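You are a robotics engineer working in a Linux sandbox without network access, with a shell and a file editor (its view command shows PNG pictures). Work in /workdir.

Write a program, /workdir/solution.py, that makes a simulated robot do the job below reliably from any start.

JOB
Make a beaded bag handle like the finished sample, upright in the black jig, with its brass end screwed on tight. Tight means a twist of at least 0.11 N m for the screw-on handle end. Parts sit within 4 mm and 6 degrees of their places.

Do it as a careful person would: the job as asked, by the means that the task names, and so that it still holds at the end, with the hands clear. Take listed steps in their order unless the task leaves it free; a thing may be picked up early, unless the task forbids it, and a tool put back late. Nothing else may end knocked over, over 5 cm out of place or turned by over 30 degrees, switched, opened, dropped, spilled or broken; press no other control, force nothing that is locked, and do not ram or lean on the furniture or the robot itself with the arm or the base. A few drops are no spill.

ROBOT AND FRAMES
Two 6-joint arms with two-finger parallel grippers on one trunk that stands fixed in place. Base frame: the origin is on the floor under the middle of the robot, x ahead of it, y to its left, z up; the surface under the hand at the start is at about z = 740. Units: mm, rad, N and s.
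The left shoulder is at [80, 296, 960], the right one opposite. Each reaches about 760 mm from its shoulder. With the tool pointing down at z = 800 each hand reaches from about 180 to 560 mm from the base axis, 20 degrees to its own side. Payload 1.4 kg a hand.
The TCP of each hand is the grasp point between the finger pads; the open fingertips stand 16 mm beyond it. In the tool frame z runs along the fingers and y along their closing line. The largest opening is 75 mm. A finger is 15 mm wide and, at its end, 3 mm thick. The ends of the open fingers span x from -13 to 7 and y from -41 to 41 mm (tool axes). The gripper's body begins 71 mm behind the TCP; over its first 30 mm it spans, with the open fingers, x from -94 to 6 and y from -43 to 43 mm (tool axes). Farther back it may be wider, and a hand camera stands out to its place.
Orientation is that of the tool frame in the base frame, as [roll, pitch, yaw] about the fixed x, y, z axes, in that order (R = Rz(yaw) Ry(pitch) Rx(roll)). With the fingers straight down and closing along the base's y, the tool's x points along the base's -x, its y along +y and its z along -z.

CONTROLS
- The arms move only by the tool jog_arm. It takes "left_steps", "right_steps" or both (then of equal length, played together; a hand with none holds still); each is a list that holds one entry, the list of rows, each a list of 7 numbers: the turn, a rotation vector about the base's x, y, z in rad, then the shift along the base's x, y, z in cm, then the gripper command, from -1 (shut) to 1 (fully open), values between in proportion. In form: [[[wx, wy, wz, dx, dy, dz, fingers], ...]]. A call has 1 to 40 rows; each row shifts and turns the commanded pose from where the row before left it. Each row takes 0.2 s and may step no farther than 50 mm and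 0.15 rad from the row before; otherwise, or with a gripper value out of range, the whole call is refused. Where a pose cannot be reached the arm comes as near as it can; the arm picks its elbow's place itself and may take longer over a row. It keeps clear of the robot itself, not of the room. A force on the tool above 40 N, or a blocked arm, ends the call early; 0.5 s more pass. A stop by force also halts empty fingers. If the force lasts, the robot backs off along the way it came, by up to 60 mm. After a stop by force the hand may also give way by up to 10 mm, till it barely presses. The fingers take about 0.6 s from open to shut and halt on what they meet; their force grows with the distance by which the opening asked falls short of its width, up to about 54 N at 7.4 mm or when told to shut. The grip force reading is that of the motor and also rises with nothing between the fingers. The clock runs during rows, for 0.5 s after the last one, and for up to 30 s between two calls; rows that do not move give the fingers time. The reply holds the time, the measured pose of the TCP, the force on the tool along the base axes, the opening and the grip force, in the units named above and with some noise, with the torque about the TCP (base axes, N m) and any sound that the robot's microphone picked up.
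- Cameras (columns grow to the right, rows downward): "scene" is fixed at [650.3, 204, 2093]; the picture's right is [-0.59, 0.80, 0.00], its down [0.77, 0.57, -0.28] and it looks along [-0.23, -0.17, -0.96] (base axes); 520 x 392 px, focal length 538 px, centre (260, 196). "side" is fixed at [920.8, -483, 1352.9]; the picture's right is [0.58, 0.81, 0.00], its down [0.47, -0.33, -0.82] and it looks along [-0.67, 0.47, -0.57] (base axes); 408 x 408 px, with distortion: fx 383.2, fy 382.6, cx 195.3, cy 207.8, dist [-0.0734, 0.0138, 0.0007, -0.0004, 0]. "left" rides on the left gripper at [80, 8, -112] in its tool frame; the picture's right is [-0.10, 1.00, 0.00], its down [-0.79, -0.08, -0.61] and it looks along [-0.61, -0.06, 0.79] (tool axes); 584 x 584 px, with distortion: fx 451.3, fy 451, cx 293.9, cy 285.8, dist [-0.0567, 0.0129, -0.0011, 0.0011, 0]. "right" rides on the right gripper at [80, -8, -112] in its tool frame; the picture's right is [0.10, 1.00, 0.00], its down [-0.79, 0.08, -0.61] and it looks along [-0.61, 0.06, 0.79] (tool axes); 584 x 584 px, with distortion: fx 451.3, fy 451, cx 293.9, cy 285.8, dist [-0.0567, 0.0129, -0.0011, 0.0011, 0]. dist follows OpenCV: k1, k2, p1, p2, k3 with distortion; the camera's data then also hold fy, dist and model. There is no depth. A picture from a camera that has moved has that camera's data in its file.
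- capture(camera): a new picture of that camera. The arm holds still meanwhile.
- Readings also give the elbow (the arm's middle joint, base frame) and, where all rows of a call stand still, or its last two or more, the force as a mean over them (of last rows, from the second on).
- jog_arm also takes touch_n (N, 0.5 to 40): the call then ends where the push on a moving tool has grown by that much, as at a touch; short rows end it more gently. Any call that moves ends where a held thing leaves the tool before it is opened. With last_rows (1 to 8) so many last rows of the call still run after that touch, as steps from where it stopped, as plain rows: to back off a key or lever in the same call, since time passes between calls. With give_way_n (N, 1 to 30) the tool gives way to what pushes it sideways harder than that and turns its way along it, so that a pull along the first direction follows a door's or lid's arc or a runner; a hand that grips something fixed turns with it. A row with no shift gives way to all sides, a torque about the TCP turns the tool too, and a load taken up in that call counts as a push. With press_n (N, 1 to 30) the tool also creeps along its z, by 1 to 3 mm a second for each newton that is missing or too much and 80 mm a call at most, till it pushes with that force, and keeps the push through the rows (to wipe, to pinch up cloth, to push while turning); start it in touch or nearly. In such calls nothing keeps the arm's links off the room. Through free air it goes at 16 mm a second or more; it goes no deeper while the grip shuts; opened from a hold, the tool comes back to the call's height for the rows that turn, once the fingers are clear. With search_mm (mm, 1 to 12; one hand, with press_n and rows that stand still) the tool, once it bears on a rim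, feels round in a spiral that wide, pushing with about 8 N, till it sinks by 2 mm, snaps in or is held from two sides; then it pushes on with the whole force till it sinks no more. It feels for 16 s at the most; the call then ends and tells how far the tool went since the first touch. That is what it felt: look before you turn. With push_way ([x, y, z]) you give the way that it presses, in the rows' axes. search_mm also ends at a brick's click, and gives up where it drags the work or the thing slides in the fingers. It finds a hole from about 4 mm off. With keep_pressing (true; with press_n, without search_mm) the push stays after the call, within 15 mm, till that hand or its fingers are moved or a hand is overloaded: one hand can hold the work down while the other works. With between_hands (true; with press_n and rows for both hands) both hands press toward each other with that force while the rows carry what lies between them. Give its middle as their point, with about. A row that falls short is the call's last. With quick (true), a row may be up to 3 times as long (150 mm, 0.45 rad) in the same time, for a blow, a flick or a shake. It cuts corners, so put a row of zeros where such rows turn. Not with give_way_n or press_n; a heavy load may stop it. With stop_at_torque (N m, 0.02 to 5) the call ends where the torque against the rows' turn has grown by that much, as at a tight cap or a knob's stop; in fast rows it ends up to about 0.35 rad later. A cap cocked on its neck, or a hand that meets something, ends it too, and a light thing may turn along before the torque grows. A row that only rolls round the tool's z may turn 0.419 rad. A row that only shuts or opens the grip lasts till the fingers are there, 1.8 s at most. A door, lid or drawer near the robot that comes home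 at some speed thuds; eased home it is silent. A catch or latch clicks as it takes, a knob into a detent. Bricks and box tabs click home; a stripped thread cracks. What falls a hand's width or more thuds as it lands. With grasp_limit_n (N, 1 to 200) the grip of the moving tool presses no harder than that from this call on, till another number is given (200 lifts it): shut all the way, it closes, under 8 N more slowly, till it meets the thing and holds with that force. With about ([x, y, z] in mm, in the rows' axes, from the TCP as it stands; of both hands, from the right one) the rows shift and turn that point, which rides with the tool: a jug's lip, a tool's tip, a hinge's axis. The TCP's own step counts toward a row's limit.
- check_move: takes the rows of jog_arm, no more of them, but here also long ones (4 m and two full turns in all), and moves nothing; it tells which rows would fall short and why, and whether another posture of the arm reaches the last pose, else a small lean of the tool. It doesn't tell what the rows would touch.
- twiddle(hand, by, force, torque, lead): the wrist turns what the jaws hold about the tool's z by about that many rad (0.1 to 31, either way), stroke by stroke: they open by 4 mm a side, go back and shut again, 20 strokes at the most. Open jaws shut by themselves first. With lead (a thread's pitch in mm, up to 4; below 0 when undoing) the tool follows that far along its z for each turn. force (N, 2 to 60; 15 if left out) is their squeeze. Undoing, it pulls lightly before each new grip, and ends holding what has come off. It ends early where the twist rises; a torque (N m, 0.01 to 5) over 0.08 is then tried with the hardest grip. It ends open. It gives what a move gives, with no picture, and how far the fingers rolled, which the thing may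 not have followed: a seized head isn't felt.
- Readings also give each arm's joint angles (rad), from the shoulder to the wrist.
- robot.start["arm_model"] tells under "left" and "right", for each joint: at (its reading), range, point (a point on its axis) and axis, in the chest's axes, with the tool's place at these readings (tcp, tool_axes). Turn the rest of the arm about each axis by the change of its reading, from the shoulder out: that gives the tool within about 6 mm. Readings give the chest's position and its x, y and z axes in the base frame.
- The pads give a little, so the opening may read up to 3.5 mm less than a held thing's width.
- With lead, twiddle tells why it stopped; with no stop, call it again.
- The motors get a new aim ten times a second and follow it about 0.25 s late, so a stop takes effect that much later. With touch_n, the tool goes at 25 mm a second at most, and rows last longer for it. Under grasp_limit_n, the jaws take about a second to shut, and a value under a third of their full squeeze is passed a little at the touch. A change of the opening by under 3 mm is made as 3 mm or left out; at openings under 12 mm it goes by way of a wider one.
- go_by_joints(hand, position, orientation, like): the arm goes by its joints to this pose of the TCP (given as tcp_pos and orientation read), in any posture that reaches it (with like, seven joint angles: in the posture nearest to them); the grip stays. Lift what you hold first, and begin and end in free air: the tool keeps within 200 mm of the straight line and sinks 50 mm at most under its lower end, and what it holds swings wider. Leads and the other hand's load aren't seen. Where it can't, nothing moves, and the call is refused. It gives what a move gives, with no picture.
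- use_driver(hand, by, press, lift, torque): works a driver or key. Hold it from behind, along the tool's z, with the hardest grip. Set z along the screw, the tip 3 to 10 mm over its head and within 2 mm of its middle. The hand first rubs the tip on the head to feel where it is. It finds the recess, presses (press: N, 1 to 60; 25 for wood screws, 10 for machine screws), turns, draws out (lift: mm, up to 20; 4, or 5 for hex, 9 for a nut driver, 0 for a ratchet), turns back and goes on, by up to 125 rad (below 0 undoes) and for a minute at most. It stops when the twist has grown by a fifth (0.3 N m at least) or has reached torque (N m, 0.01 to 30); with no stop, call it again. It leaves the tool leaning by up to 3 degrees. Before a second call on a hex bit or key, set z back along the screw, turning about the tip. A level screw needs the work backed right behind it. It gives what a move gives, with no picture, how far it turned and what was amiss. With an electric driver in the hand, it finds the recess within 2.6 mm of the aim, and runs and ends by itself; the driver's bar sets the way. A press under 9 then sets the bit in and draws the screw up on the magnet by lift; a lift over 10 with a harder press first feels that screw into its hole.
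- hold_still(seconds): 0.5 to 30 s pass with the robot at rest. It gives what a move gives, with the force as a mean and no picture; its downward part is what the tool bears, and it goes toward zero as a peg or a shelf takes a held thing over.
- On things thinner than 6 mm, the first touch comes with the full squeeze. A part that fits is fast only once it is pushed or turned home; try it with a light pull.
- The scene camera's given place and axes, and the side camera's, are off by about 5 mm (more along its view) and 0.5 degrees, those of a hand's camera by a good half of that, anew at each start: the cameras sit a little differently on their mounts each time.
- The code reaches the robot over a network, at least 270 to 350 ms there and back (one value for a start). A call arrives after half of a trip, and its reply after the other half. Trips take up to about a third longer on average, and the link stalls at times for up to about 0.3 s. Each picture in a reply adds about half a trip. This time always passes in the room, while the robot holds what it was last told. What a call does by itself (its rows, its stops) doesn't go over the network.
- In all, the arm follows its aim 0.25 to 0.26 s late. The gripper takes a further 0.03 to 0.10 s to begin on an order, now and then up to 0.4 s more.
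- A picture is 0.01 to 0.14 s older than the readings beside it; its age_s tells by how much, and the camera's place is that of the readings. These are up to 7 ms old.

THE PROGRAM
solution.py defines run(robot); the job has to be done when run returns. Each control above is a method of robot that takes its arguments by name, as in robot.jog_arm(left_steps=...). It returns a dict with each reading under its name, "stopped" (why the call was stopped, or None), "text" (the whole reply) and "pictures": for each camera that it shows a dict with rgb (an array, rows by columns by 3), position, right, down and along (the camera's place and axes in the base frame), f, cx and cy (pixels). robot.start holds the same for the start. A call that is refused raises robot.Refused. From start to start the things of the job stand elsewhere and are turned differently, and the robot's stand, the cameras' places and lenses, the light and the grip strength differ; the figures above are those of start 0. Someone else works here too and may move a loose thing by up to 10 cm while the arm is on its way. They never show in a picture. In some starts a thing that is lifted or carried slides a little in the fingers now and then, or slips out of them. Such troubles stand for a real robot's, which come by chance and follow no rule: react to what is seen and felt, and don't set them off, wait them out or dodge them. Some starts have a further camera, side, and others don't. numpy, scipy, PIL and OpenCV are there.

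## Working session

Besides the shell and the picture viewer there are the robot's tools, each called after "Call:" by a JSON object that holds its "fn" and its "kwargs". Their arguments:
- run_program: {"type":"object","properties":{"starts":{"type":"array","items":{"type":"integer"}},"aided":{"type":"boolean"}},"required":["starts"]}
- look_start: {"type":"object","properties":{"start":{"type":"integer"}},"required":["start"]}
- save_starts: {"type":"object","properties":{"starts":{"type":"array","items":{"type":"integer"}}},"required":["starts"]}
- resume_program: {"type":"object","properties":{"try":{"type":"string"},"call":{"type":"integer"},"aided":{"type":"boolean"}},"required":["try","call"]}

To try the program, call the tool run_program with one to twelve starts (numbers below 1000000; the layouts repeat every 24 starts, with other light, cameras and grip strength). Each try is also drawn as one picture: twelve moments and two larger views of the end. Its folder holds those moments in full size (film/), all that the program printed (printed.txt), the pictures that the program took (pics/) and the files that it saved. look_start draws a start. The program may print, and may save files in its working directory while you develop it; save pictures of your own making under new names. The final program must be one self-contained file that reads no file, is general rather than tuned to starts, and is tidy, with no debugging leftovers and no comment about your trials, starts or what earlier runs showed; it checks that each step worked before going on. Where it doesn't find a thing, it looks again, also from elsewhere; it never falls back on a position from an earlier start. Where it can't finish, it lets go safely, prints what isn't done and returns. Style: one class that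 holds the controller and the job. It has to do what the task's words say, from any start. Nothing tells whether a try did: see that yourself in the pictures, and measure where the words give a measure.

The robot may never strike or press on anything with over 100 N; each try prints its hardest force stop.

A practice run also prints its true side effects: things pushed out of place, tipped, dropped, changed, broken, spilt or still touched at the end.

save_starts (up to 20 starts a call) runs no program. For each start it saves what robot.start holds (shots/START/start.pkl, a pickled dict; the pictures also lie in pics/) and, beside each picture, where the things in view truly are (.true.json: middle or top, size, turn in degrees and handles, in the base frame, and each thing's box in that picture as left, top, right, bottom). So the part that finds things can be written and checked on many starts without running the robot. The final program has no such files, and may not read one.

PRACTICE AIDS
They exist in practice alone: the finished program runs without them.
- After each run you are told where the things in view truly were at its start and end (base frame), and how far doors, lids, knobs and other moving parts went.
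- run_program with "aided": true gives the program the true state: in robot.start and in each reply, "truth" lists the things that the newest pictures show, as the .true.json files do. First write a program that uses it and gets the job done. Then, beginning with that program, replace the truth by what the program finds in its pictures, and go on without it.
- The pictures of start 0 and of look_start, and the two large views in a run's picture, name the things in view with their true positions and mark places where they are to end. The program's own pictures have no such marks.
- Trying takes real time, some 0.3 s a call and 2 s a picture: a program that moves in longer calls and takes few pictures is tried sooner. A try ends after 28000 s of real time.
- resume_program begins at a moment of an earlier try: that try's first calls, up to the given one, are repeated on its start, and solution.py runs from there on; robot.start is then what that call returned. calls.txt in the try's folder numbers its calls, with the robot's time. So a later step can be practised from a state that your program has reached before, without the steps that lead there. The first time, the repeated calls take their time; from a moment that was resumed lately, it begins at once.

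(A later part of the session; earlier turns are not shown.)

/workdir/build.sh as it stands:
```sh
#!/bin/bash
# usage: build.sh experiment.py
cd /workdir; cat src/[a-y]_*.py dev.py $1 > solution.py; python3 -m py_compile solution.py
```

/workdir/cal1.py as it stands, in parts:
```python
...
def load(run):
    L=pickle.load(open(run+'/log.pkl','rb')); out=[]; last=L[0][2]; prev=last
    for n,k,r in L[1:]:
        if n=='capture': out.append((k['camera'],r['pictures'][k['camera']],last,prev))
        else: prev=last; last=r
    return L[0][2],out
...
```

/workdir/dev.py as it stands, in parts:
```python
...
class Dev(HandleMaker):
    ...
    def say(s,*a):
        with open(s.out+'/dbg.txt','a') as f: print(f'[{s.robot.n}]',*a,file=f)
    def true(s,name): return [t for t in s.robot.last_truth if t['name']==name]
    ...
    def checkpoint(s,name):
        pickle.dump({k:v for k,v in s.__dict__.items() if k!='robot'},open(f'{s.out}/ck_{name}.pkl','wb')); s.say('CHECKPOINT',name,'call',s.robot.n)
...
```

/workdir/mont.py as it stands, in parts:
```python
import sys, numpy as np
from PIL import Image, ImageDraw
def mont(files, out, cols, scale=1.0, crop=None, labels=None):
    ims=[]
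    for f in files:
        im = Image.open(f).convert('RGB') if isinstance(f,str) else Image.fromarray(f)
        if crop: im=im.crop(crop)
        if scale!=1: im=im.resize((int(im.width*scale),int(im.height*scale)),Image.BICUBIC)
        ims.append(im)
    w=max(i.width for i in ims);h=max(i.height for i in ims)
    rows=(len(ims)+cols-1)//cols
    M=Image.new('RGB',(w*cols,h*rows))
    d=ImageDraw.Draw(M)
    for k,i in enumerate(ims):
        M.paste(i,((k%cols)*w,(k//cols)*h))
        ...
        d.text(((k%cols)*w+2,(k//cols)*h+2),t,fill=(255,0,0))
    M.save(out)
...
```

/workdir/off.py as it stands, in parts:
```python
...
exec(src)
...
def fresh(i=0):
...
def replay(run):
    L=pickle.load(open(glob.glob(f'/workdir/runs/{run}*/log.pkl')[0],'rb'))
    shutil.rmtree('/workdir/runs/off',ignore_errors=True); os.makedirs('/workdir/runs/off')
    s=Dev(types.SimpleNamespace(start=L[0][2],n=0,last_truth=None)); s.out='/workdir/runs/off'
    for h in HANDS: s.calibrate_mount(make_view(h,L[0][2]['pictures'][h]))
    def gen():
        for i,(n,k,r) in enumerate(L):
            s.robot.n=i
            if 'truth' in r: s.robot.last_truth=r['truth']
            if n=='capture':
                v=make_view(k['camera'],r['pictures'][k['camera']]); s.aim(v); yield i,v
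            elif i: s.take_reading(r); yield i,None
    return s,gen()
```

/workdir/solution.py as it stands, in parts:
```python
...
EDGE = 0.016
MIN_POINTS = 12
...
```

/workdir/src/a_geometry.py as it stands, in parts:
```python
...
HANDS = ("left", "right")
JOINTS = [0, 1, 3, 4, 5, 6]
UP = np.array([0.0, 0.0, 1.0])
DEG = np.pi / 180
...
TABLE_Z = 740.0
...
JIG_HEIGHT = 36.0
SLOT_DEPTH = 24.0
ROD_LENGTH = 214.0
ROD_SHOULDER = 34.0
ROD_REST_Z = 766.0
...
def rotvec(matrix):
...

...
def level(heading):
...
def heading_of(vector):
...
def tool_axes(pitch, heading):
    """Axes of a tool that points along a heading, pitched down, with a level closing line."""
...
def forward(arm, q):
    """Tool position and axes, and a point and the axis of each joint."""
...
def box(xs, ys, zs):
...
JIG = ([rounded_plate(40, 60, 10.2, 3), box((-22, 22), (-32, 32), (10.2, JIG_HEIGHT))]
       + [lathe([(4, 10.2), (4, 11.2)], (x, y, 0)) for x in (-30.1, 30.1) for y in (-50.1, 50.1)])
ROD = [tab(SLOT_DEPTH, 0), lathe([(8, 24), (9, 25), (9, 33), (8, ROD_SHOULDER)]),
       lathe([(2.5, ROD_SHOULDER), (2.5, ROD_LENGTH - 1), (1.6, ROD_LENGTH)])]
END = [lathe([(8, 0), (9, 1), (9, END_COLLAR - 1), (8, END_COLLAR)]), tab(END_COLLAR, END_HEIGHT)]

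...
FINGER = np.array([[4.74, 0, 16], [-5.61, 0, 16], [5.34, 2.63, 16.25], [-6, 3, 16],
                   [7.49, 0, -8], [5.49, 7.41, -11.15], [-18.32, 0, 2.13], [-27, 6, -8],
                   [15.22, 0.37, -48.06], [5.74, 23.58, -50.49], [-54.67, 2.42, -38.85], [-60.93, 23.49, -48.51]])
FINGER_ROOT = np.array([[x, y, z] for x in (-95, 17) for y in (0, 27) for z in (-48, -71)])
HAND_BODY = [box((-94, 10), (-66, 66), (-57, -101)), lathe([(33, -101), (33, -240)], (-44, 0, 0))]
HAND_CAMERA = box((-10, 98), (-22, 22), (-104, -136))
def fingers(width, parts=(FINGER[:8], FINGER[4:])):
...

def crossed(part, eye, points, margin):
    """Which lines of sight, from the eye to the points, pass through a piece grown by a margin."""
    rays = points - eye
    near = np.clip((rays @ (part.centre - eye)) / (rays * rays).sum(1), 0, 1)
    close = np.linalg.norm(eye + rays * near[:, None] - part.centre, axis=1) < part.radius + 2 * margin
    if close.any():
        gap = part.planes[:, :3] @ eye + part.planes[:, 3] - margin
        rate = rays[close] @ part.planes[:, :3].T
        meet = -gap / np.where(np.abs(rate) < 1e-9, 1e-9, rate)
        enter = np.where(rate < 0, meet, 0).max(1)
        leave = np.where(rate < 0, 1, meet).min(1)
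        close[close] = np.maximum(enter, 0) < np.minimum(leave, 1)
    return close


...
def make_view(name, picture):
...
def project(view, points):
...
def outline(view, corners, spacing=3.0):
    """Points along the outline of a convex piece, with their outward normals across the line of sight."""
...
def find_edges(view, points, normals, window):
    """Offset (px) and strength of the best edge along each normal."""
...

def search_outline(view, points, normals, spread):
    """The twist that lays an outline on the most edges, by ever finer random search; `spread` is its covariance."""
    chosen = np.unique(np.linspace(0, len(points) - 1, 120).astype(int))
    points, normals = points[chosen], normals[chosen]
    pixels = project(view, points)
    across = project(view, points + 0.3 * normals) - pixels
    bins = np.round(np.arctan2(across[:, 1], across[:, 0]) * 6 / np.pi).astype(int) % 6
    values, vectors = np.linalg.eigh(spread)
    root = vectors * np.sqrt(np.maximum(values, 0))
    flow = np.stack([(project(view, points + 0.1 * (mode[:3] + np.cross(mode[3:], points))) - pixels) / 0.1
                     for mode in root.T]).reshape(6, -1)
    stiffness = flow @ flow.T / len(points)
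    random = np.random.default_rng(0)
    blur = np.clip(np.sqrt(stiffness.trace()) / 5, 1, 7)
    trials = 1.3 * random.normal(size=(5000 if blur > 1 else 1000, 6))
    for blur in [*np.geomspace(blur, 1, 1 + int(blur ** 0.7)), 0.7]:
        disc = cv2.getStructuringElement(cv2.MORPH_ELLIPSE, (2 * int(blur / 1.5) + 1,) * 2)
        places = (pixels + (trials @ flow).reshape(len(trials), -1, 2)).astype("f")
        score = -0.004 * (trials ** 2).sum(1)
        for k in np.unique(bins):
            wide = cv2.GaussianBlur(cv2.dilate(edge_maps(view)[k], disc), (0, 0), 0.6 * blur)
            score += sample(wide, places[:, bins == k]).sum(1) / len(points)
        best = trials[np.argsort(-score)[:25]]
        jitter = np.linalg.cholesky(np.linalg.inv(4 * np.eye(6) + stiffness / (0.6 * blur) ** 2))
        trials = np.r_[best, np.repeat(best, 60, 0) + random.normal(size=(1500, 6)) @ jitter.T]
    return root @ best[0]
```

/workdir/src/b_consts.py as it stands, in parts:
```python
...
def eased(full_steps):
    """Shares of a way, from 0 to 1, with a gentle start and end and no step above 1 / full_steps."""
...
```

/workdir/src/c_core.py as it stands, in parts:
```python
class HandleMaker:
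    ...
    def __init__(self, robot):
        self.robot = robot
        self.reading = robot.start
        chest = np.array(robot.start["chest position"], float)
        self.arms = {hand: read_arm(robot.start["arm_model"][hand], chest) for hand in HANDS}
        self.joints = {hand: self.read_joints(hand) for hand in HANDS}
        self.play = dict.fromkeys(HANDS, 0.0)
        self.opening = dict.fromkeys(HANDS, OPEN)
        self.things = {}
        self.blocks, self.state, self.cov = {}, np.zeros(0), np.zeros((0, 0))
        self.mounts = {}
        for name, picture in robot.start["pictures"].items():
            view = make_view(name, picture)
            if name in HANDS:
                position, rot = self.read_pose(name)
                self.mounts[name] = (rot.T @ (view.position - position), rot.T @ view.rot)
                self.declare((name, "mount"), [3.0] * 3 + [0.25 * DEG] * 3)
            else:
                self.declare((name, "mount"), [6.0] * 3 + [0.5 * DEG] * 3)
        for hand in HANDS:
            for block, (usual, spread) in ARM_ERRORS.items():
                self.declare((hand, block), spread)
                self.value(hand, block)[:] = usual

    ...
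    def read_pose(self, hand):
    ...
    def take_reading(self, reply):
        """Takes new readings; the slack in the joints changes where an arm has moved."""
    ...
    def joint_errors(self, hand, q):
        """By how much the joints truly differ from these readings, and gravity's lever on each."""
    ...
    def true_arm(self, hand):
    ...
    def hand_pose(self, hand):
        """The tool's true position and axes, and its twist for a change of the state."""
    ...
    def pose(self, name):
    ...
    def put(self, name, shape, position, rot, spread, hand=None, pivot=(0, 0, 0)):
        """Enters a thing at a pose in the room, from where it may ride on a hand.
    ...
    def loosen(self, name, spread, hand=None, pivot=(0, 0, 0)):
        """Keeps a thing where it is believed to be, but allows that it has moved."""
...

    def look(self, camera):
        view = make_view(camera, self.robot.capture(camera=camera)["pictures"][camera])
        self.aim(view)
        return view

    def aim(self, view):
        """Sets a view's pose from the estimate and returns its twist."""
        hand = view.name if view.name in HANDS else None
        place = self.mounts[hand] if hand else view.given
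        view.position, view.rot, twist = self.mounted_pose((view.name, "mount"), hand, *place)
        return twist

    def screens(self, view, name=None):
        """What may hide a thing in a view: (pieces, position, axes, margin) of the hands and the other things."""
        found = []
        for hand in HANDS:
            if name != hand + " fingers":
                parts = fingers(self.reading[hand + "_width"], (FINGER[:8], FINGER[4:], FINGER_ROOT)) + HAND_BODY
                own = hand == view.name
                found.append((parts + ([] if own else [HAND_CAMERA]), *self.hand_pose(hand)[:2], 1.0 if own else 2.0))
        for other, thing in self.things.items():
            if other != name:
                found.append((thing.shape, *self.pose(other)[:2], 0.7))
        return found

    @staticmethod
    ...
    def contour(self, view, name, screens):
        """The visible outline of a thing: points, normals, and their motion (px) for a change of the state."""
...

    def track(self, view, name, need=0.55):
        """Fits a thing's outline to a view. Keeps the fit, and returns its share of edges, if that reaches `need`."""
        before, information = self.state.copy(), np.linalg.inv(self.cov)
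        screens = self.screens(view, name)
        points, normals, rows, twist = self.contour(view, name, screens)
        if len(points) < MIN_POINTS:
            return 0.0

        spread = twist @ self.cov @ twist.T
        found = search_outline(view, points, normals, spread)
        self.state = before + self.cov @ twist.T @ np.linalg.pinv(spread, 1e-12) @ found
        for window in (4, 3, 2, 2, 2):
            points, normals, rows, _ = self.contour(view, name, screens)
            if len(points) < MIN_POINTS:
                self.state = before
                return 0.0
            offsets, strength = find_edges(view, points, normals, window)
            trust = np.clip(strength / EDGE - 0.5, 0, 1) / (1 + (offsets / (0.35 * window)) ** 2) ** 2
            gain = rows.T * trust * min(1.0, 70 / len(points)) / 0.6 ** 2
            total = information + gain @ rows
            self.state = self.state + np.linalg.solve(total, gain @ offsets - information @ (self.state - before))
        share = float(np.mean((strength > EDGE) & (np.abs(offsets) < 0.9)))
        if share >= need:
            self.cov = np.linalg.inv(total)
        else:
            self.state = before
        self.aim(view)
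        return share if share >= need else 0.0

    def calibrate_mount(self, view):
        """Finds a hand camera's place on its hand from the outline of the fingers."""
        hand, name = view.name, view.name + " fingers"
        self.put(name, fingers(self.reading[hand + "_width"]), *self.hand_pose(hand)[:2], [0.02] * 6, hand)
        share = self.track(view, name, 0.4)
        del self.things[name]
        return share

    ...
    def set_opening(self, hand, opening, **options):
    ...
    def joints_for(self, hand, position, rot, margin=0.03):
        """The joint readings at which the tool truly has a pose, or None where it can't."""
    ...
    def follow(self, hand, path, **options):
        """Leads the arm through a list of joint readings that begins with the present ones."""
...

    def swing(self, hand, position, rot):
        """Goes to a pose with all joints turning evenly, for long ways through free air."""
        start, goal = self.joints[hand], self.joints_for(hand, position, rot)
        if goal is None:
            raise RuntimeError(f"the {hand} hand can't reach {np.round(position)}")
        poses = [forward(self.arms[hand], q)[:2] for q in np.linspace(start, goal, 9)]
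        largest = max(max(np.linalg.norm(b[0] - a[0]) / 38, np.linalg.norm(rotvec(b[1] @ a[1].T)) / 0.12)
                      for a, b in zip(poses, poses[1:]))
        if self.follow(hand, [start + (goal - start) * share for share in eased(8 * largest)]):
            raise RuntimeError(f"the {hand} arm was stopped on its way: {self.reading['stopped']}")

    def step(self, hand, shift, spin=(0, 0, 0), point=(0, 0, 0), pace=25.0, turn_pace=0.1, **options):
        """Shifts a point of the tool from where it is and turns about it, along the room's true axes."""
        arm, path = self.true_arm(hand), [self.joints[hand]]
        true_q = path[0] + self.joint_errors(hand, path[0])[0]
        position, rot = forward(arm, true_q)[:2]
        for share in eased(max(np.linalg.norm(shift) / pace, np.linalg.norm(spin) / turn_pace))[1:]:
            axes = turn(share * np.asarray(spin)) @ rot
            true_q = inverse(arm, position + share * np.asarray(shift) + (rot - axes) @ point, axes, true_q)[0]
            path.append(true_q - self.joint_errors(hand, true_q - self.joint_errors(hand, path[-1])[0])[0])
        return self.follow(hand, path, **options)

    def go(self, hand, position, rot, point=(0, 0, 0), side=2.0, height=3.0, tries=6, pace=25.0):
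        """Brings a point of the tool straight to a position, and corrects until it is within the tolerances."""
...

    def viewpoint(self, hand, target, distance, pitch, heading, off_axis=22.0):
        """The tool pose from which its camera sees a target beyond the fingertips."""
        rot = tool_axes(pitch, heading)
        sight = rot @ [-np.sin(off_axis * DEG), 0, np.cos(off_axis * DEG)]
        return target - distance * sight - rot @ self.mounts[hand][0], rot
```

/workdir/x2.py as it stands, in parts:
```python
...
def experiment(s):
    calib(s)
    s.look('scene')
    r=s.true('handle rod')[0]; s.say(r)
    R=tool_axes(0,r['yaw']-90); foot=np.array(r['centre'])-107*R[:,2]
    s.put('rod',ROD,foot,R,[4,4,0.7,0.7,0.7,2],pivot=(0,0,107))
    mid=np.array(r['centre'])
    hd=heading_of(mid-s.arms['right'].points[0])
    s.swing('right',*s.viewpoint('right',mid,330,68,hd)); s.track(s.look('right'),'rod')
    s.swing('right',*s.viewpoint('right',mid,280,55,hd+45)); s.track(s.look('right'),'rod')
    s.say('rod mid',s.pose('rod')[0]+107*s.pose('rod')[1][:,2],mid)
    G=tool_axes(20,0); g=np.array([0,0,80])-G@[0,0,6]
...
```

View /workdir/v/a.png

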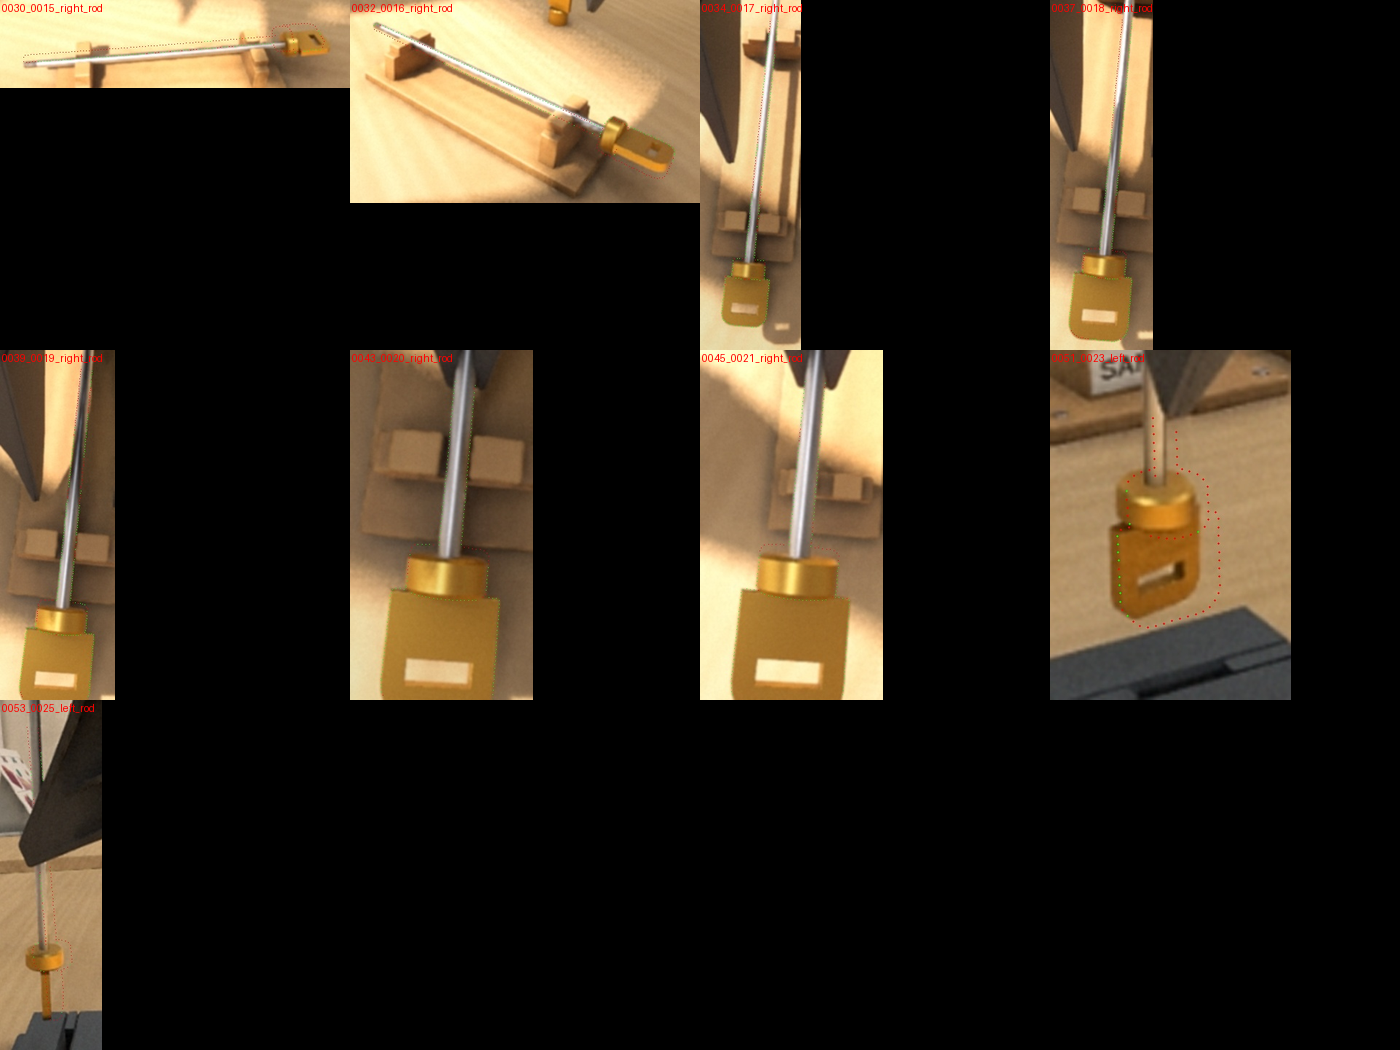

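```bash
cd /workdir && cat > t.py <<'E'
from off import *
from mont import *
s,g=replay('009')
s.put('jig',JIG,[550,0,TABLE_Z],np.eye(3),[10,10,0.1,0.05,0.05,1.5])
ims=[]
def zoom(v,name,at,r,S):
    P,N,_,_=s.contour(v,name,s.screens(v,name)); p,R,_=s.pose(name); c=project(v,p+R@at).astype(int); lo=np.maximum(c-r,0)
    im=cv2.resize(v.rgb[lo[1]:lo[1]+2*r,lo[0]:lo[0]+2*r],None,fx=S,fy=S,interpolation=cv2.INTER_CUBIC)
    for u in (project(v,P)-lo+0.5)*S-0.5: cv2.circle(im,(int(round(u[0])),int(round(u[1]))),1,(0,0,255),-1)
    ims.append(im[::-1,::-1])
for i,v in g:
    if i==33:
        r=s.true('handle rod')[0]; R=tool_axes(0,r['yaw']-90); foot=np.array(r['centre'])-107*R[:,2]
        s.put('rod',ROD,foot,R,[6,6,0.7,0.7,0.7,2],pivot=(0,0,107))
    if i==42: s.loosen('rod',[1,1,1,1,1,1],'right',(0,0,80))
    if i==50: s.loosen('rod',[2,1,2,1,4,1],'right',(0,0,80))
    if v is None or v.name not in HANDS: continue
    if i<28 or i>50: s.track(v,'jig')
    if i>33: s.track(v,'rod',0.4)
    if i in (37,45): zoom(v,'rod',[0,0,20],80,3)
    if i in (51,53): zoom(v,'rod',[0,0,20],40,6)
    if i in (34,): zoom(v,'rod',[0,0,20],60,4); 
mont(ims,'v/a.png',3)
E
python3 t.py; tail -6 runs/off/dbg.txt
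```

```text
[43]   track right rod 0.88 (0.89 n=204) px [-0.47 -0.54] pos [ 415.78 -353.14  766.32] d [ 0.18 -0.03  0.08] z [-20.92  53.34] yaw -125.2
[45]   track right rod 0.86 (0.86 n=203) px [-0.16  0.01] pos [ 413.81 -353.76  880.56] d [ 0.04  0.   -0.07] z [-20.88  53.36] yaw -148.4
[51]   track left jig 0.96 (0.96 n=221) px [2.49 0.32] pos [548.02  -2.33 740.  ] d [-0.07  0.07 -0.  ] z [-0.  0.] yaw -0.1
[51]   track left rod 0.49 (0.47 n=81) px [4.64 3.99] pos [558.4   -2.89 790.08] d [ 7.56 -1.11 -1.24] z [-3.47  1.45] yaw 0.8
[53]   track left jig 0.91 (0.91 n=187) px [0.1  0.04] pos [547.9   -2.27 740.  ] d [ 0.02  0.05 -0.  ] z [-0.  0.] yaw -0.2
[53]   track left rod 0.59 (0.62 n=142) px [-2.22  1.52] pos [556.72  -2.19 791.14] d [-1.42  0.58  1.15] z [-3.15  1.33] yaw 0.9
```

View /workdir/v/a.png

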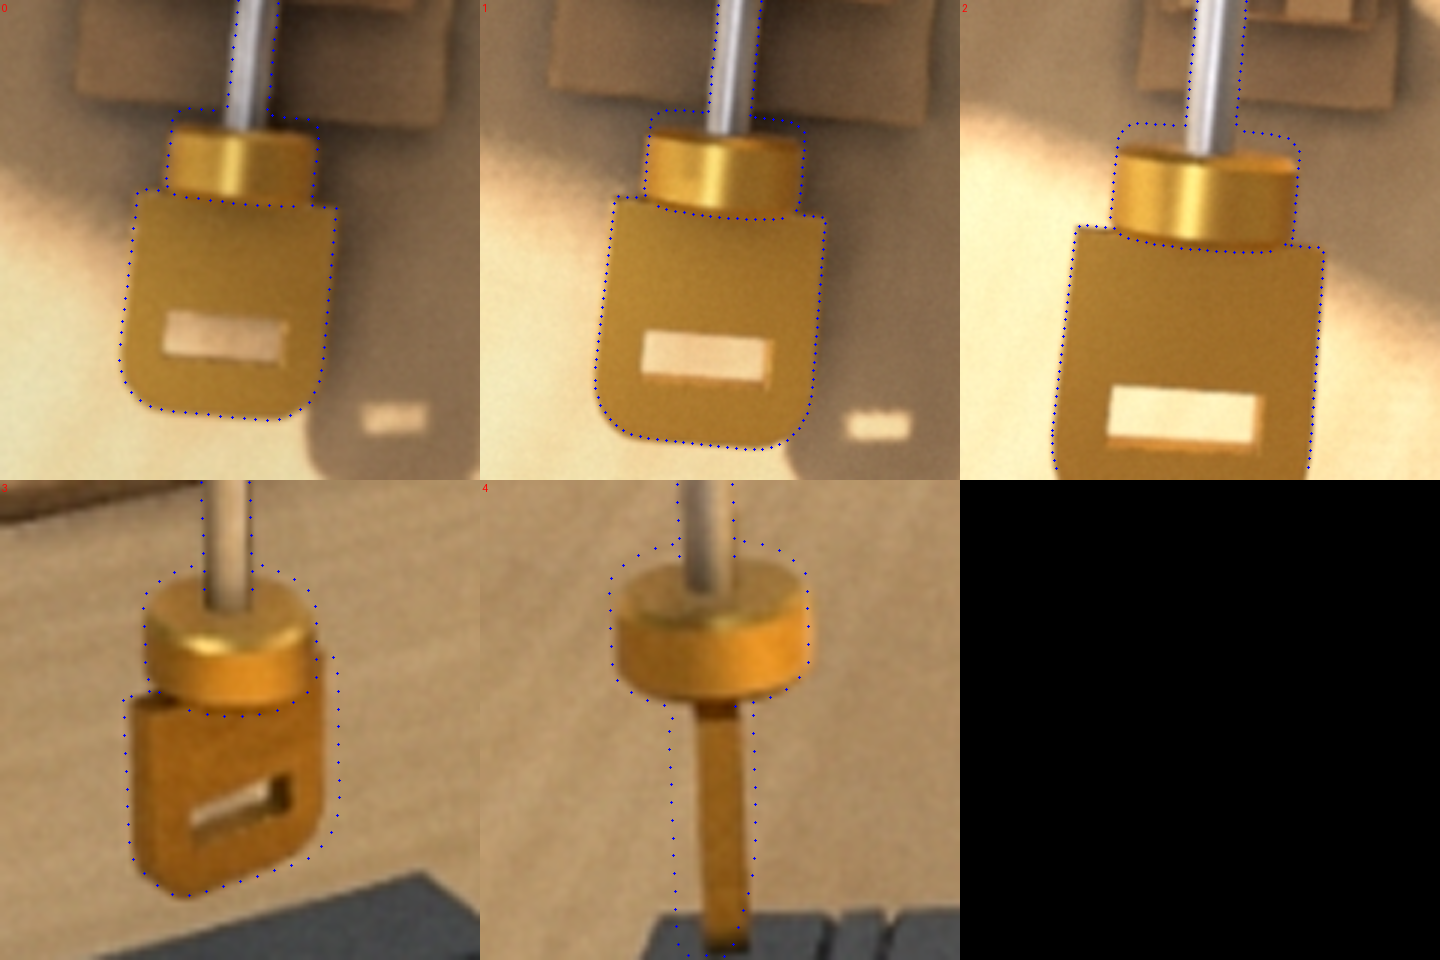

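View /workdir/runs/009_start9/film.png

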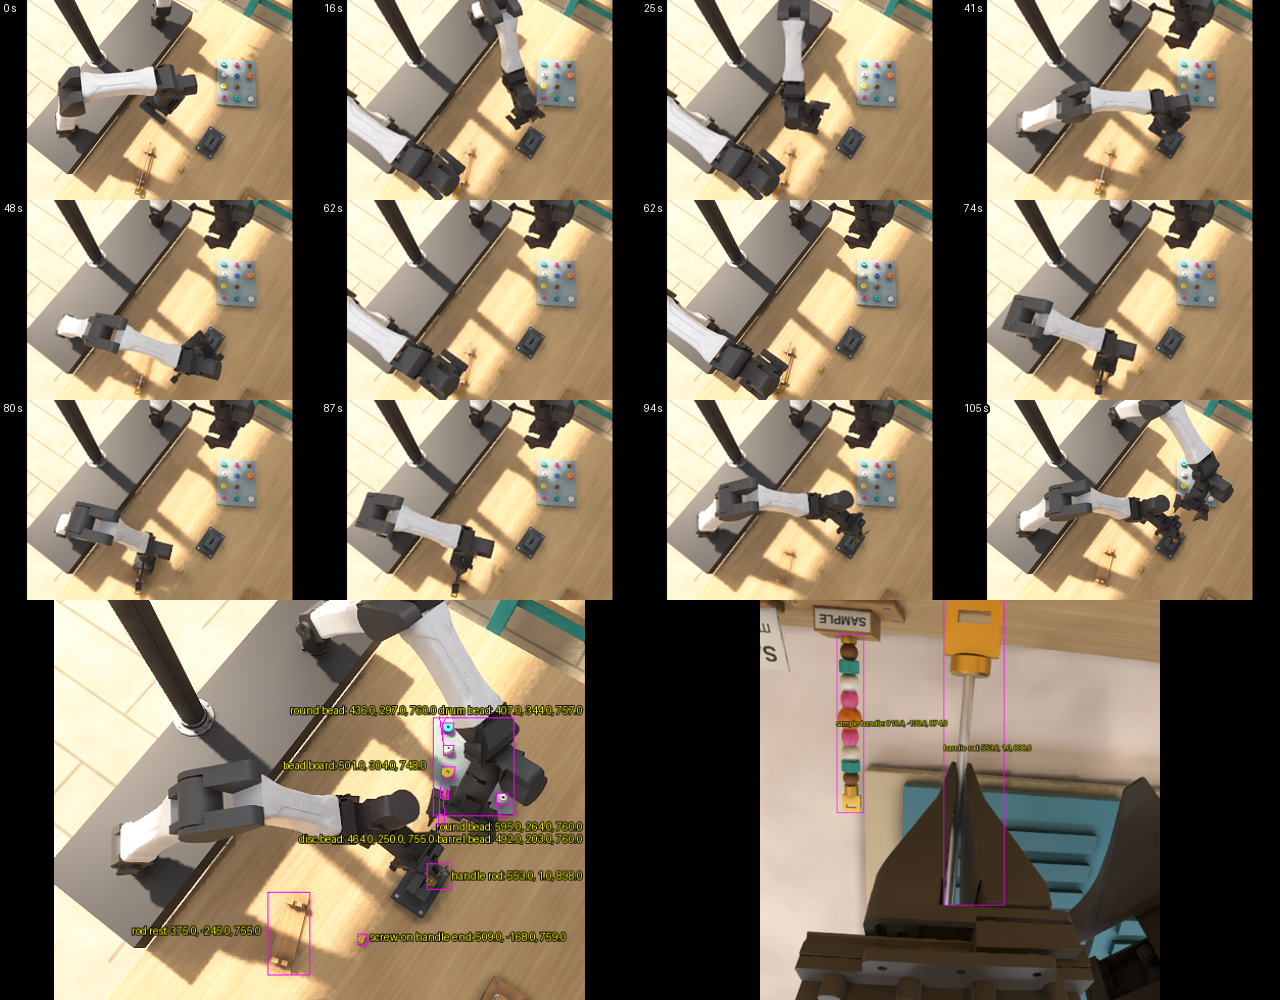

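```bash
cd /workdir
cat > t.py <<'E'
from off import *
from mont import *
L=pickle.load(open('runs/009_start9/log.pkl','rb'))
ims=[L[i][2]['pictures']['right']['rgb'][::-1,::-1] for i in (32,34)]
mont(ims,'v/a.png',2,scale=1.2)
s,g=replay('009')
s.put('jig',JIG,[550,0,TABLE_Z],np.eye(3),[10,10,0.1,0.05,0.05,1.5])
REST=[box((16,26),(-25,25),(34.5,194.5))]+[box((-4,16),(-15,15),(z-5,z+5)) for z in (59.5,169.5)]
ims=[]
for i,v in g:
    if i==31:
        r=s.true('handle rod')[0]; R=tool_axes(0,r['yaw']-90); foot=np.array(r['centre'])-107*R[:,2]
        s.put('rod',ROD,foot,R,[6,6,0.7,0.7,0.7,2],pivot=(0,0,107))
    if v is None or v.name not in HANDS: continue
    if i<28: s.track(v,'jig')
    if i in (32,34):
        s.track(v,'rod',0.4); p,R,_=s.pose('rod'); im=cv2.resize(v.rgb,None,fx=2,fy=2,interpolation=cv2.INTER_CUBIC)
        for part in REST:
            for u in project(v,outline(v,p+part.points@R.T)[0])*2+0.5: cv2.circle(im,(int(u[0]),int(u[1])),1,(0,0,255),-1)
        ims.append(im[:760,250:950][::-1,::-1])
mont(ims,'v/a.png',2)
E
sed -i 's/^ROD_SHOULDER = 34.0/ROD_SHOULDER = 32.0/; s/lathe(\[(8, 24), (9, 25), (9, 33), (8, ROD_SHOULDER)\])/lathe([(8, 24), (9, 25), (9, ROD_SHOULDER - 1), (8, ROD_SHOULDER)])/' src/a_geometry.py; python3 t.py
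```

```text
(no output)
```

View /workdir/v/a.png

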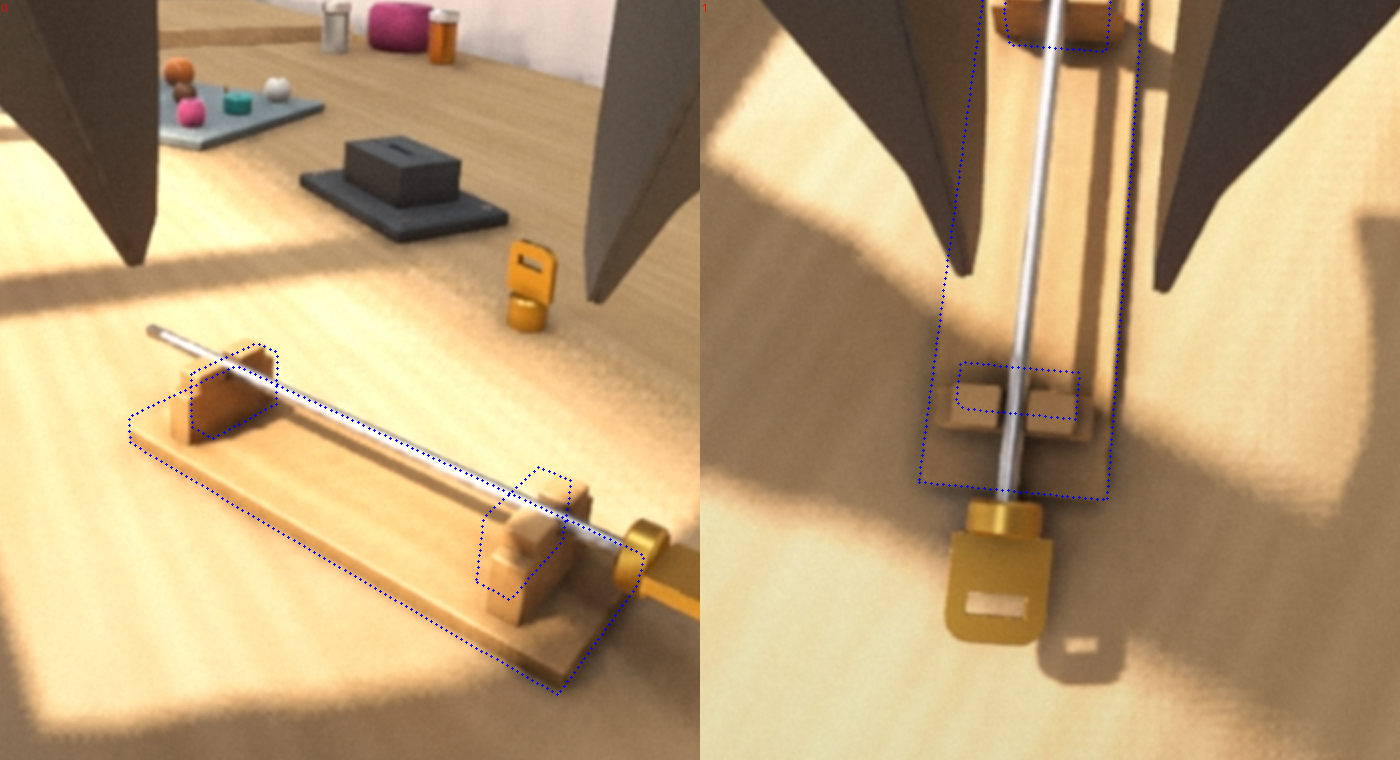

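```bash
cd /workdir && python3 - <<'E'
a=open('src/a_geometry.py').read()
a=a.replace('''END = [lathe''','''REST = [box((17, 26), (-25, 25), (34.5, 194.5))] + [box((-4, 17), (-20, 20), (z - 5, z + 5)) for z in (54.5, 174.5)]
END = [lathe''')
a=a.replace('''def crossed(part''','''def placed(parts, position, rot):
    """Pieces carried from their own frame into the room."""
    return [SimpleNamespace(points=part.points @ rot.T + position, centre=rot @ part.centre + position, radius=part.radius,
                            planes=np.c_[part.planes[:, :3] @ rot.T, part.planes[:, 3] - part.planes[:, :3] @ (position @ rot)])
            for part in parts]


def apart(a, b, margin):
    """Whether a face of one piece keeps the other one off by the margin."""
    if np.linalg.norm(a.centre - b.centre) > a.radius + b.radius + margin:
        return True
    return any(((two.points @ one.planes[:, :3].T).min(0) + one.planes[:, 3]).max() > margin for one, two in ((a, b), (b, a)))


def crossed(part''')
open('src/a_geometry.py','w').write(a)

c=open('src/c_core.py').read()
def rep(a,b):
    global c
    assert a in c,a
    c=c.replace(a,b)
def between(a,b,new):
    global c
    i=c.index(a); j=c.index(b,i) if b else len(c); c=c[:i]+new+c[j:]
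rep("        self.things = {}\n","        self.things, self.obstacles = {}, {}\n")
between('    def look(','    def aim(','''    def look(self, camera):
        """A new picture, taken when the arm has come to rest."""
        for _ in range(3):
            view = make_view(camera, self.robot.capture(camera=camera)["pictures"][camera])
            if camera not in HANDS:
                break
            position, rot = self.read_pose(camera)
            if np.linalg.norm(view.position - position - rot @ self.mounts[camera][0]) < 3.5:
                break
            self.take_reading(self.robot.hold_still(seconds=0.5))
        self.aim(view)
        return view

''')
rep('''                found.append((thing.shape, *self.pose(other)[:2], 0.7))
        return found
''','''                found.append((thing.shape, *self.pose(other)[:2], 0.7))
        return found + [(parts, np.zeros(3), np.eye(3), 0.0) for parts in self.obstacles.values()]
''')
between('    def track(','    def calibrate_mount','''    def track(self, view, name, need=0.5):
        """Fits a thing's outline to a view. Keeps the fit, and returns its share of edges, if that reaches `need`."""
        before, information = self.state.copy(), np.linalg.inv(self.cov)
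        screens, random = self.screens(view, name), np.random.default_rng(0)
        best = SimpleNamespace(merit=need, share=0.0, state=before, cov=self.cov)
        for attempt in range(4):
            self.state = before + (attempt > 0) * 0.8 * np.linalg.cholesky(self.cov) @ random.normal(size=len(before))
            share, total = self.fit_outline(view, name, screens, before, information)
            merit = share - 0.003 * (self.state - before) @ information @ (self.state - before)
            if merit > best.merit:
                best = SimpleNamespace(merit=merit, share=share, state=self.state, cov=np.linalg.inv(total))
            if merit > 0.75:
                break
        self.state, self.cov = best.state, (best.cov + best.cov.T) / 2
        self.aim(view)
        return best.share

    def fit_outline(self, view, name, screens, before, information):
        """One search and refinement from the present state: the share of edges, and the information after it."""
        points, normals, rows, twist = self.contour(view, name, screens)
        if len(points) < MIN_POINTS:
            return 0.0, information
        spread = twist @ self.cov @ twist.T
        found = search_outline(view, points, normals, spread, twist @ (before - self.state))
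        self.state = before + self.cov @ twist.T @ np.linalg.pinv(spread, 1e-12) @ found
        for window in (4, 3, 2, 2, 2):
            points, normals, rows, _ = self.contour(view, name, screens)
            if len(points) < MIN_POINTS:
                return 0.0, information
            offsets, strength = find_edges(view, points, normals, window)
            trust = np.clip(strength / EDGE - 0.5, 0, 1) / (1 + (offsets / (0.35 * window)) ** 2) ** 2
            gain = rows.T * trust * min(1.0, 70 / len(points)) / 0.6 ** 2
            total = information + gain @ rows
            self.state = self.state + np.linalg.solve(total, gain @ offsets - information @ (self.state - before))
        return float(np.mean((strength > EDGE) & (np.abs(offsets) < 0.9))), total

''')
between('    def swing(','    def step(','''    def hand_parts(self, hand):
        """The pieces of a hand and of what it holds, in the tool frame."""
        parts = fingers(self.reading[hand + "_width"], (FINGER[:8], FINGER[4:], FINGER_ROOT)) + HAND_BODY + [HAND_CAMERA]
        base, axes, _ = self.hand_pose(hand)
        for name, thing in self.things.items():
            if thing.hand == hand:
                position, rot, _ = self.pose(name)
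                parts = parts + placed(thing.shape, (position - base) @ axes, axes.T @ rot)
        return parts

    def clear(self, hand, poses, margin, ignore=None):
        """Whether a hand, at each of these poses, keeps a margin from the table and all else that is known."""
        other = HANDS[hand == "left"]
        around = placed(self.hand_parts(other), *self.hand_pose(other)[:2]) + sum(self.obstacles.values(), [])
        for name, thing in self.things.items():
            if name != ignore and not thing.hand:
                around += placed(thing.shape, *self.pose(name)[:2])
        parts = self.hand_parts(hand)
        return all(own.points[:, 2].min() > TABLE_Z + margin and all(apart(own, part, margin) for part in around)
                   for pose in poses for own in placed(parts, *pose))

    def joint_path(self, hand, start, goal):
        """Joint readings, a row apart, with all joints turning evenly."""
        poses = [forward(self.arms[hand], q)[:2] for q in np.linspace(start, goal, 9)]
        largest = max(max(np.linalg.norm(b[0] - a[0]) / 36, np.linalg.norm(rotvec(b[1] @ a[1].T)) / 0.12)
                      for a, b in zip(poses, poses[1:]))
        return [start + (goal - start) * share for share in eased(8 * largest)[1:]]

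    def travel(self, hand, position, rot):
        """Goes to a pose through free air, raising the arm at the shoulder as far as the way needs. Tells if it could."""
        start, goal = self.joints[hand], self.joints_for(hand, position, rot)
        if goal is None or not self.clear(hand, [(position, rot)], 6.0):
            return False
        arm = self.true_arm(hand)
        for margin in (20.0, 8.0, 0.0):
            for lift in (0.0, 0.15, 0.3, 0.5, 0.8):
                raised = np.array([0, -lift, 0, 0, 0, 0])
                stops = [start, start + raised, goal + raised, goal] if lift else [start, goal]
                path = [start] + [q for a, b in zip(stops, stops[1:]) for q in self.joint_path(hand, a, b)]
                poses = [forward(arm, q + self.joint_errors(hand, q)[0])[:2] for q in path]
                midway = [pose for pose in poses if min(np.linalg.norm(pose[0] - poses[end][0]) for end in (0, -1)) > margin]
                if self.clear(hand, midway, margin):
                    if self.follow(hand, path):
                        raise RuntimeError(f"the {hand} arm was stopped on its way: {self.reading['stopped']}")
                    return True
        return False

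''')
between('    def go(','    def viewpoint','''    def go(self, hand, position, rot, point=(0, 0, 0), **options):
        """One straight move of a point of the tool to a position."""
        now, axes, _ = self.hand_pose(hand)
        spin = rotvec(rot @ axes.T)
        return self.step(hand, position - now - axes @ point, spin * (np.linalg.norm(spin) > 0.7 * DEG), point, **options)

''')
c+='''
    def watch(self, hand, target, choices):
        """Takes a camera to the first free viewpoint out of (distance, pitch, heading) choices. Tells if it could."""
        for choice in choices:
            pose = self.viewpoint(hand, target, *choice)
            if self.joints_for(hand, *pose, 0.06) is not None and self.clear(hand, [pose], 20.0) and self.travel(hand, *pose):
                return True
        return False

    def park(self, hand):
        if not self.travel(hand, np.array([330.0, 300.0 * SIDE[hand], 1000.0]), tool_axes(70, 0)):
            raise RuntimeError(f"the {hand} hand finds no free way back")
'''
open('src/c_core.py','w').write(c)
a=open('src/a_geometry.py').read()
a=a.replace('''def search_outline(view, points, normals, spread):
    """The twist that lays an outline on the most edges, by ever finer random search; `spread` is its covariance."""''','''def search_outline(view, points, normals, spread, middle):
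    """Lays an outline on the most edges by ever finer random search among twists of this covariance and middle.

    Returns the best twist, less the middle."""''')
a=a.replace('''    stiffness = flow @ flow.T / len(points)
''','''    pixels = project(view, points + middle[:3] + np.cross(middle[3:], points))
    stiffness = flow @ flow.T / len(points)
''').replace('JOINTS = [0','SIDE = {"left": 1, "right": -1}\nJOINTS = [0')
open('src/a_geometry.py','w').write(a)
E
cat > src/e_job.py <<'E'

    # ------------------------------------------------------------ handling parts

    def see(self, camera, *names):
        """Takes a picture and fits these things to it; tells whether the last of them was found."""
        view = self.look(camera)
        return [self.track(view, name) for name in names][-1] > 0

    def in_tool(self, name, point):
        """A point of a held thing, in the frame of its hand."""
        position, rot, _ = self.pose(name)
        base, axes, _ = self.hand_pose(self.things[name].hand)
        return (position + rot @ point - base) @ axes

    def pick(self, hand, name, grip, opening, width, force):
        """Takes a thing from above and lifts it; `grip` gives the tool's pose from the thing's. Tells if it is held."""
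        self.set_opening(hand, opening)
        position, rot = grip(*self.pose(name)[:2])
        if not self.travel(hand, position + 55 * UP, rot):
            return False
        for height in (25, 11, 0):
            if not self.see(hand, name):
                self.step(hand, (position[2] + 70 - self.hand_pose(hand)[0][2]) * UP)
                return False
            position, rot = grip(*self.pose(name)[:2])
            self.go(hand, position + height * UP, rot)
        for _ in range(4):
            miss = position - self.hand_pose(hand)[0]
            if abs(miss @ rot[:, 1]) < 1.2 and np.hypot(*miss[:2]) < 2.0 and -1.5 < miss[2] < 2.5:
                break
            self.step(hand, 0.9 * miss)
        held = self.set_opening(hand, 0.0, grasp_limit_n=force)
        if not width - 4.0 < held < width + 2.0:
            self.set_opening(hand, opening)
            self.step(hand, 70 * UP)
            return False
        self.loosen(name, [1.0, 1.0, 1.0, 1.5, 1.5, 1.5], hand, self.pivot(name, hand))
        self.step(hand, 14 * UP, pace=5.0)
        self.step(hand, 60 * UP)
        return True

    def pivot(self, name, hand):
        """The point of a thing that lies between the pads."""
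        position, rot, _ = self.pose(name)
        base, axes, _ = self.hand_pose(hand)
        return (base + 8 * axes[:, 2] - position) @ rot

    def regauge(self, name, turns):
        """Allows that a held thing has slid in the fingers and looks at it; tells whether it is still there."""
        hand = self.things[name].hand
        self.loosen(name, [3.0, 0.4, 3.0, *turns], hand, self.pivot(name, hand))
        return self.reading[hand + "_width"] > 1.0 and self.see(hand, name)

    def bring(self, name, point, goal, heights, sights, tolerance):
        """Steers a point of a held thing to just above a goal, looking before each move. Tells if it got there.

        `goal` gives the point's place and the turn that the thing still needs; `sights` lists (camera, things)."""
        hand = self.things[name].hand
        for attempt, height in enumerate(heights + heights[-1:] * 7):
            if not any([self.see(*sight) for sight in sights]):
                return False
            position, rot, _ = self.pose(name)
            target, spin = goal()
            miss = target + height * UP - position - rot @ point
            if attempt >= len(heights):
                if np.hypot(*miss[:2]) < tolerance * (1 + 0.15 * (attempt - len(heights))) and abs(miss[2]) < 5:
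                    return True
                miss = miss * [0.9, 0.9, abs(miss[2]) > 3]
            self.step(hand, miss, spin * (np.linalg.norm(spin) > 1.2 * DEG), self.in_tool(name, point))
        return False

    # ------------------------------------------------------------ the rod

    def rod_grip(self):
        """The tool's pose in the rod's frame, such that the arm reaches both the lying and the standing rod."""
        lying, axes, _ = self.pose("rod")
        jig, upright, _ = self.pose("jig")
        standing = jig + (JIG_HEIGHT - SLOT_DEPTH) * UP
        choices = [(tilt, lean) for tilt in (20, 15, 10, 5) for lean in range(-40, 41, 5)]
        for margin in (0.12, 0.03):
            for tilt, lean in sorted(choices, key=lambda choice: abs(choice[1]) - 0.6 * choice[0]):
                rot = tool_axes(tilt, lean)
                position = 76 * UP - 8 * rot[:, 2]
                if all(self.joints_for("right", foot + frame @ position + rise * UP, frame @ rot, margin) is not None
                       for foot, frame in ((lying, axes), (standing, upright)) for rise in (0, 80)):
                    return position, rot
        raise RuntimeError("the rod lies out of reach")

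    def stand_rod(self):
        self.find_rod()
        offset, turned = self.rod_grip()
        if not self.pick("right", "rod", lambda p, r: (p + r @ offset, r @ turned), 24.0, 5.0, 200):
            return False
        self.step("right", 40 * UP)
        jig, upright, _ = self.pose("jig")
        self.travel("right", jig + (JIG_HEIGHT + 45) * UP + upright @ offset, upright @ turned)
        if not self.regauge("rod", [10, 6, 4]):
            return False
        self.watch("left", jig + 55 * UP, [(distance, 40, -25) for distance in (250, 300, 350)])
        self.see("left", "jig", "rod")
        self.watch("left", jig + 45 * UP, [(distance, 42, -78) for distance in (250, 290, 330, 370)])

        def goal():
            position, rot, _ = self.pose("jig")
            return position + JIG_HEIGHT * UP, rotvec(rot @ self.pose("rod")[1].T)

        self.checkpoint('rod_hover')
        self.bring("rod", np.zeros(3), goal, [22, 9], [("right", "rod"), ("left", "jig", "rod")], 0.6)
        gap = self.pose("rod")[0][2] - goal()[0][2]
        self.step("right", -(gap + 10) * UP, pace=4.0, touch_n=8)
        self.see("right", "rod"); self.see("left", "jig", "rod")
        gap = self.pose("rod")[0][2] - goal()[0][2]
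        self.step("right", -(gap + SLOT_DEPTH + 4) * UP, pace=4.0, touch_n=8)
        self.see("right", "rod"); self.see("left", "jig", "rod")
        self.set_opening("right", 30.0)
        self.loosen("rod", [0.7, 0.7, 1.0, 1.2, 1.2, 3.0], pivot=(0, 0, 20))
        self.step("right", -60 * level(heading_of(self.hand_pose("right")[1][:, 2])) + 15 * UP)
        self.see("right", "rod"); self.see("left", "jig", "rod")
        return True
E
cat > x5.py <<'E'
def calib(s):
    for h in HANDS: s.calibrate_mount(make_view(h,s.robot.start['pictures'][h]))
    s.put('jig',JIG,[550,0,TABLE_Z],np.eye(3),[10,10,0.1,0.05,0.05,1.5])
    jig=np.array([550,0,760.])
    s.park('right')
    for h in HANDS:
        for dist,pitch,head in ((350,66,25),(240,42,-5),(250,50,75),(380,50,45)):
            if s.watch(h,jig,[(dist,pitch,-SIDE[h]*head)]): s.see(h,'jig')
        s.park(h)
def find_rod(s):
    s.look('scene')
    r=s.true('handle rod')[0]
    R=tool_axes(0,r['yaw']-90); mid=np.array(r['centre']); foot=mid-107*R[:,2]
    s.put('rod',ROD,foot,R,[6,6,0.7,0.7,0.7,2],pivot=(0,0,107))
    hd=heading_of(mid-s.arms['right'].points[0])
    s.watch('right',mid,[(280,p,hd+45) for p in (65,55,45)]); s.see('right','rod')
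    s.obstacles['rest']=placed(REST,*s.pose('rod')[:2])
Dev.find_rod=find_rod
def experiment(s):
    calib(s); s.checkpoint('calib')
    s.say(s.stand_rod()); s.say(s.true('handle rod')); s.checkpoint('rod')
E
./build.sh x5.py
```

```text
(no output)
```

Call:
{"fn": "run_program", "kwargs": {"starts": [9], "aided": true}}

```text
start 9: the program ran to its end; ended at 108 s after 62 calls; force stops 0; side effects: none; picture: runs/012_start9/film.png
truly, at the start (base frame, mm): handle rod middle [380.0, -251.0, 766.0], turned -159.0 degrees; small round bead middle [515.0, 281.0, 759.0], turned -59.0 degrees; drum bead middle [407.0, 344.0, 757.0], turned -59.0 degrees; round bead middle [595.0, 264.0, 760.0], turned -59.0 degrees; barrel bead middle [492.0, 203.0, 760.0], turned -59.0 degrees; large round bead middle [538.0, 359.0, 763.0], turned -59.0 degrees; barrel bead middle [459.0, 375.0, 760.0], turned -59.0 degrees; round bead middle [436.0, 297.0, 760.0], turned -59.0 degrees; drum bead middle [543.0, 234.0, 757.0], turned -59.0 degrees; small round bead middle [510.0, 406.0, 759.0], turned -59.0 degrees; screw-on handle end middle [509.0, -168.0, 759.0], turned -82.0 degrees; rod rest middle [377.0, -244.0, 755.0], turned -69.0 degrees; bicone bead middle [487.0, 328.0, 760.0], turned -59.0 degrees; disc bead middle [464.0, 250.0, 755.0], turned -59.0 degrees; bead board middle [501.0, 304.0, 748.0], turned -59.0 degrees
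truly, at the end (base frame, mm): handle rod middle [550.0, 0.0, 859.0], turned 90.0 degrees; small round bead middle [515.0, 281.0, 759.0], turned -59.0 degrees; drum bead middle [407.0, 344.0, 757.0], turned -59.0 degrees; round bead middle [595.0, 264.0, 760.0], turned -59.0 degrees; barrel bead middle [492.0, 203.0, 760.0], turned -59.0 degrees; large round bead middle [538.0, 359.0, 763.0], turned -59.0 degrees; barrel bead middle [459.0, 375.0, 760.0], turned -59.0 degrees; round bead middle [436.0, 297.0, 760.0], turned -59.0 degrees; drum bead middle [543.0, 234.0, 757.0], turned -59.0 degrees; small round bead middle [510.0, 406.0, 759.0], turned -59.0 degrees; screw-on handle end middle [509.0, -168.0, 759.0], turned -82.0 degrees; disc bead middle [464.0, 250.0, 755.0], turned -59.0 degrees; bead board middle [501.0, 304.0, 748.0], turned -59.0 degrees; bicone bead middle [487.0, 328.0, 760.0], turned -59.0 degrees; rod rest middle [376.0, -244.0, 755.0], turned -68.0 degrees; sample handle middle [810.0, -130.0, 874.0], turned -90.0 degrees
```

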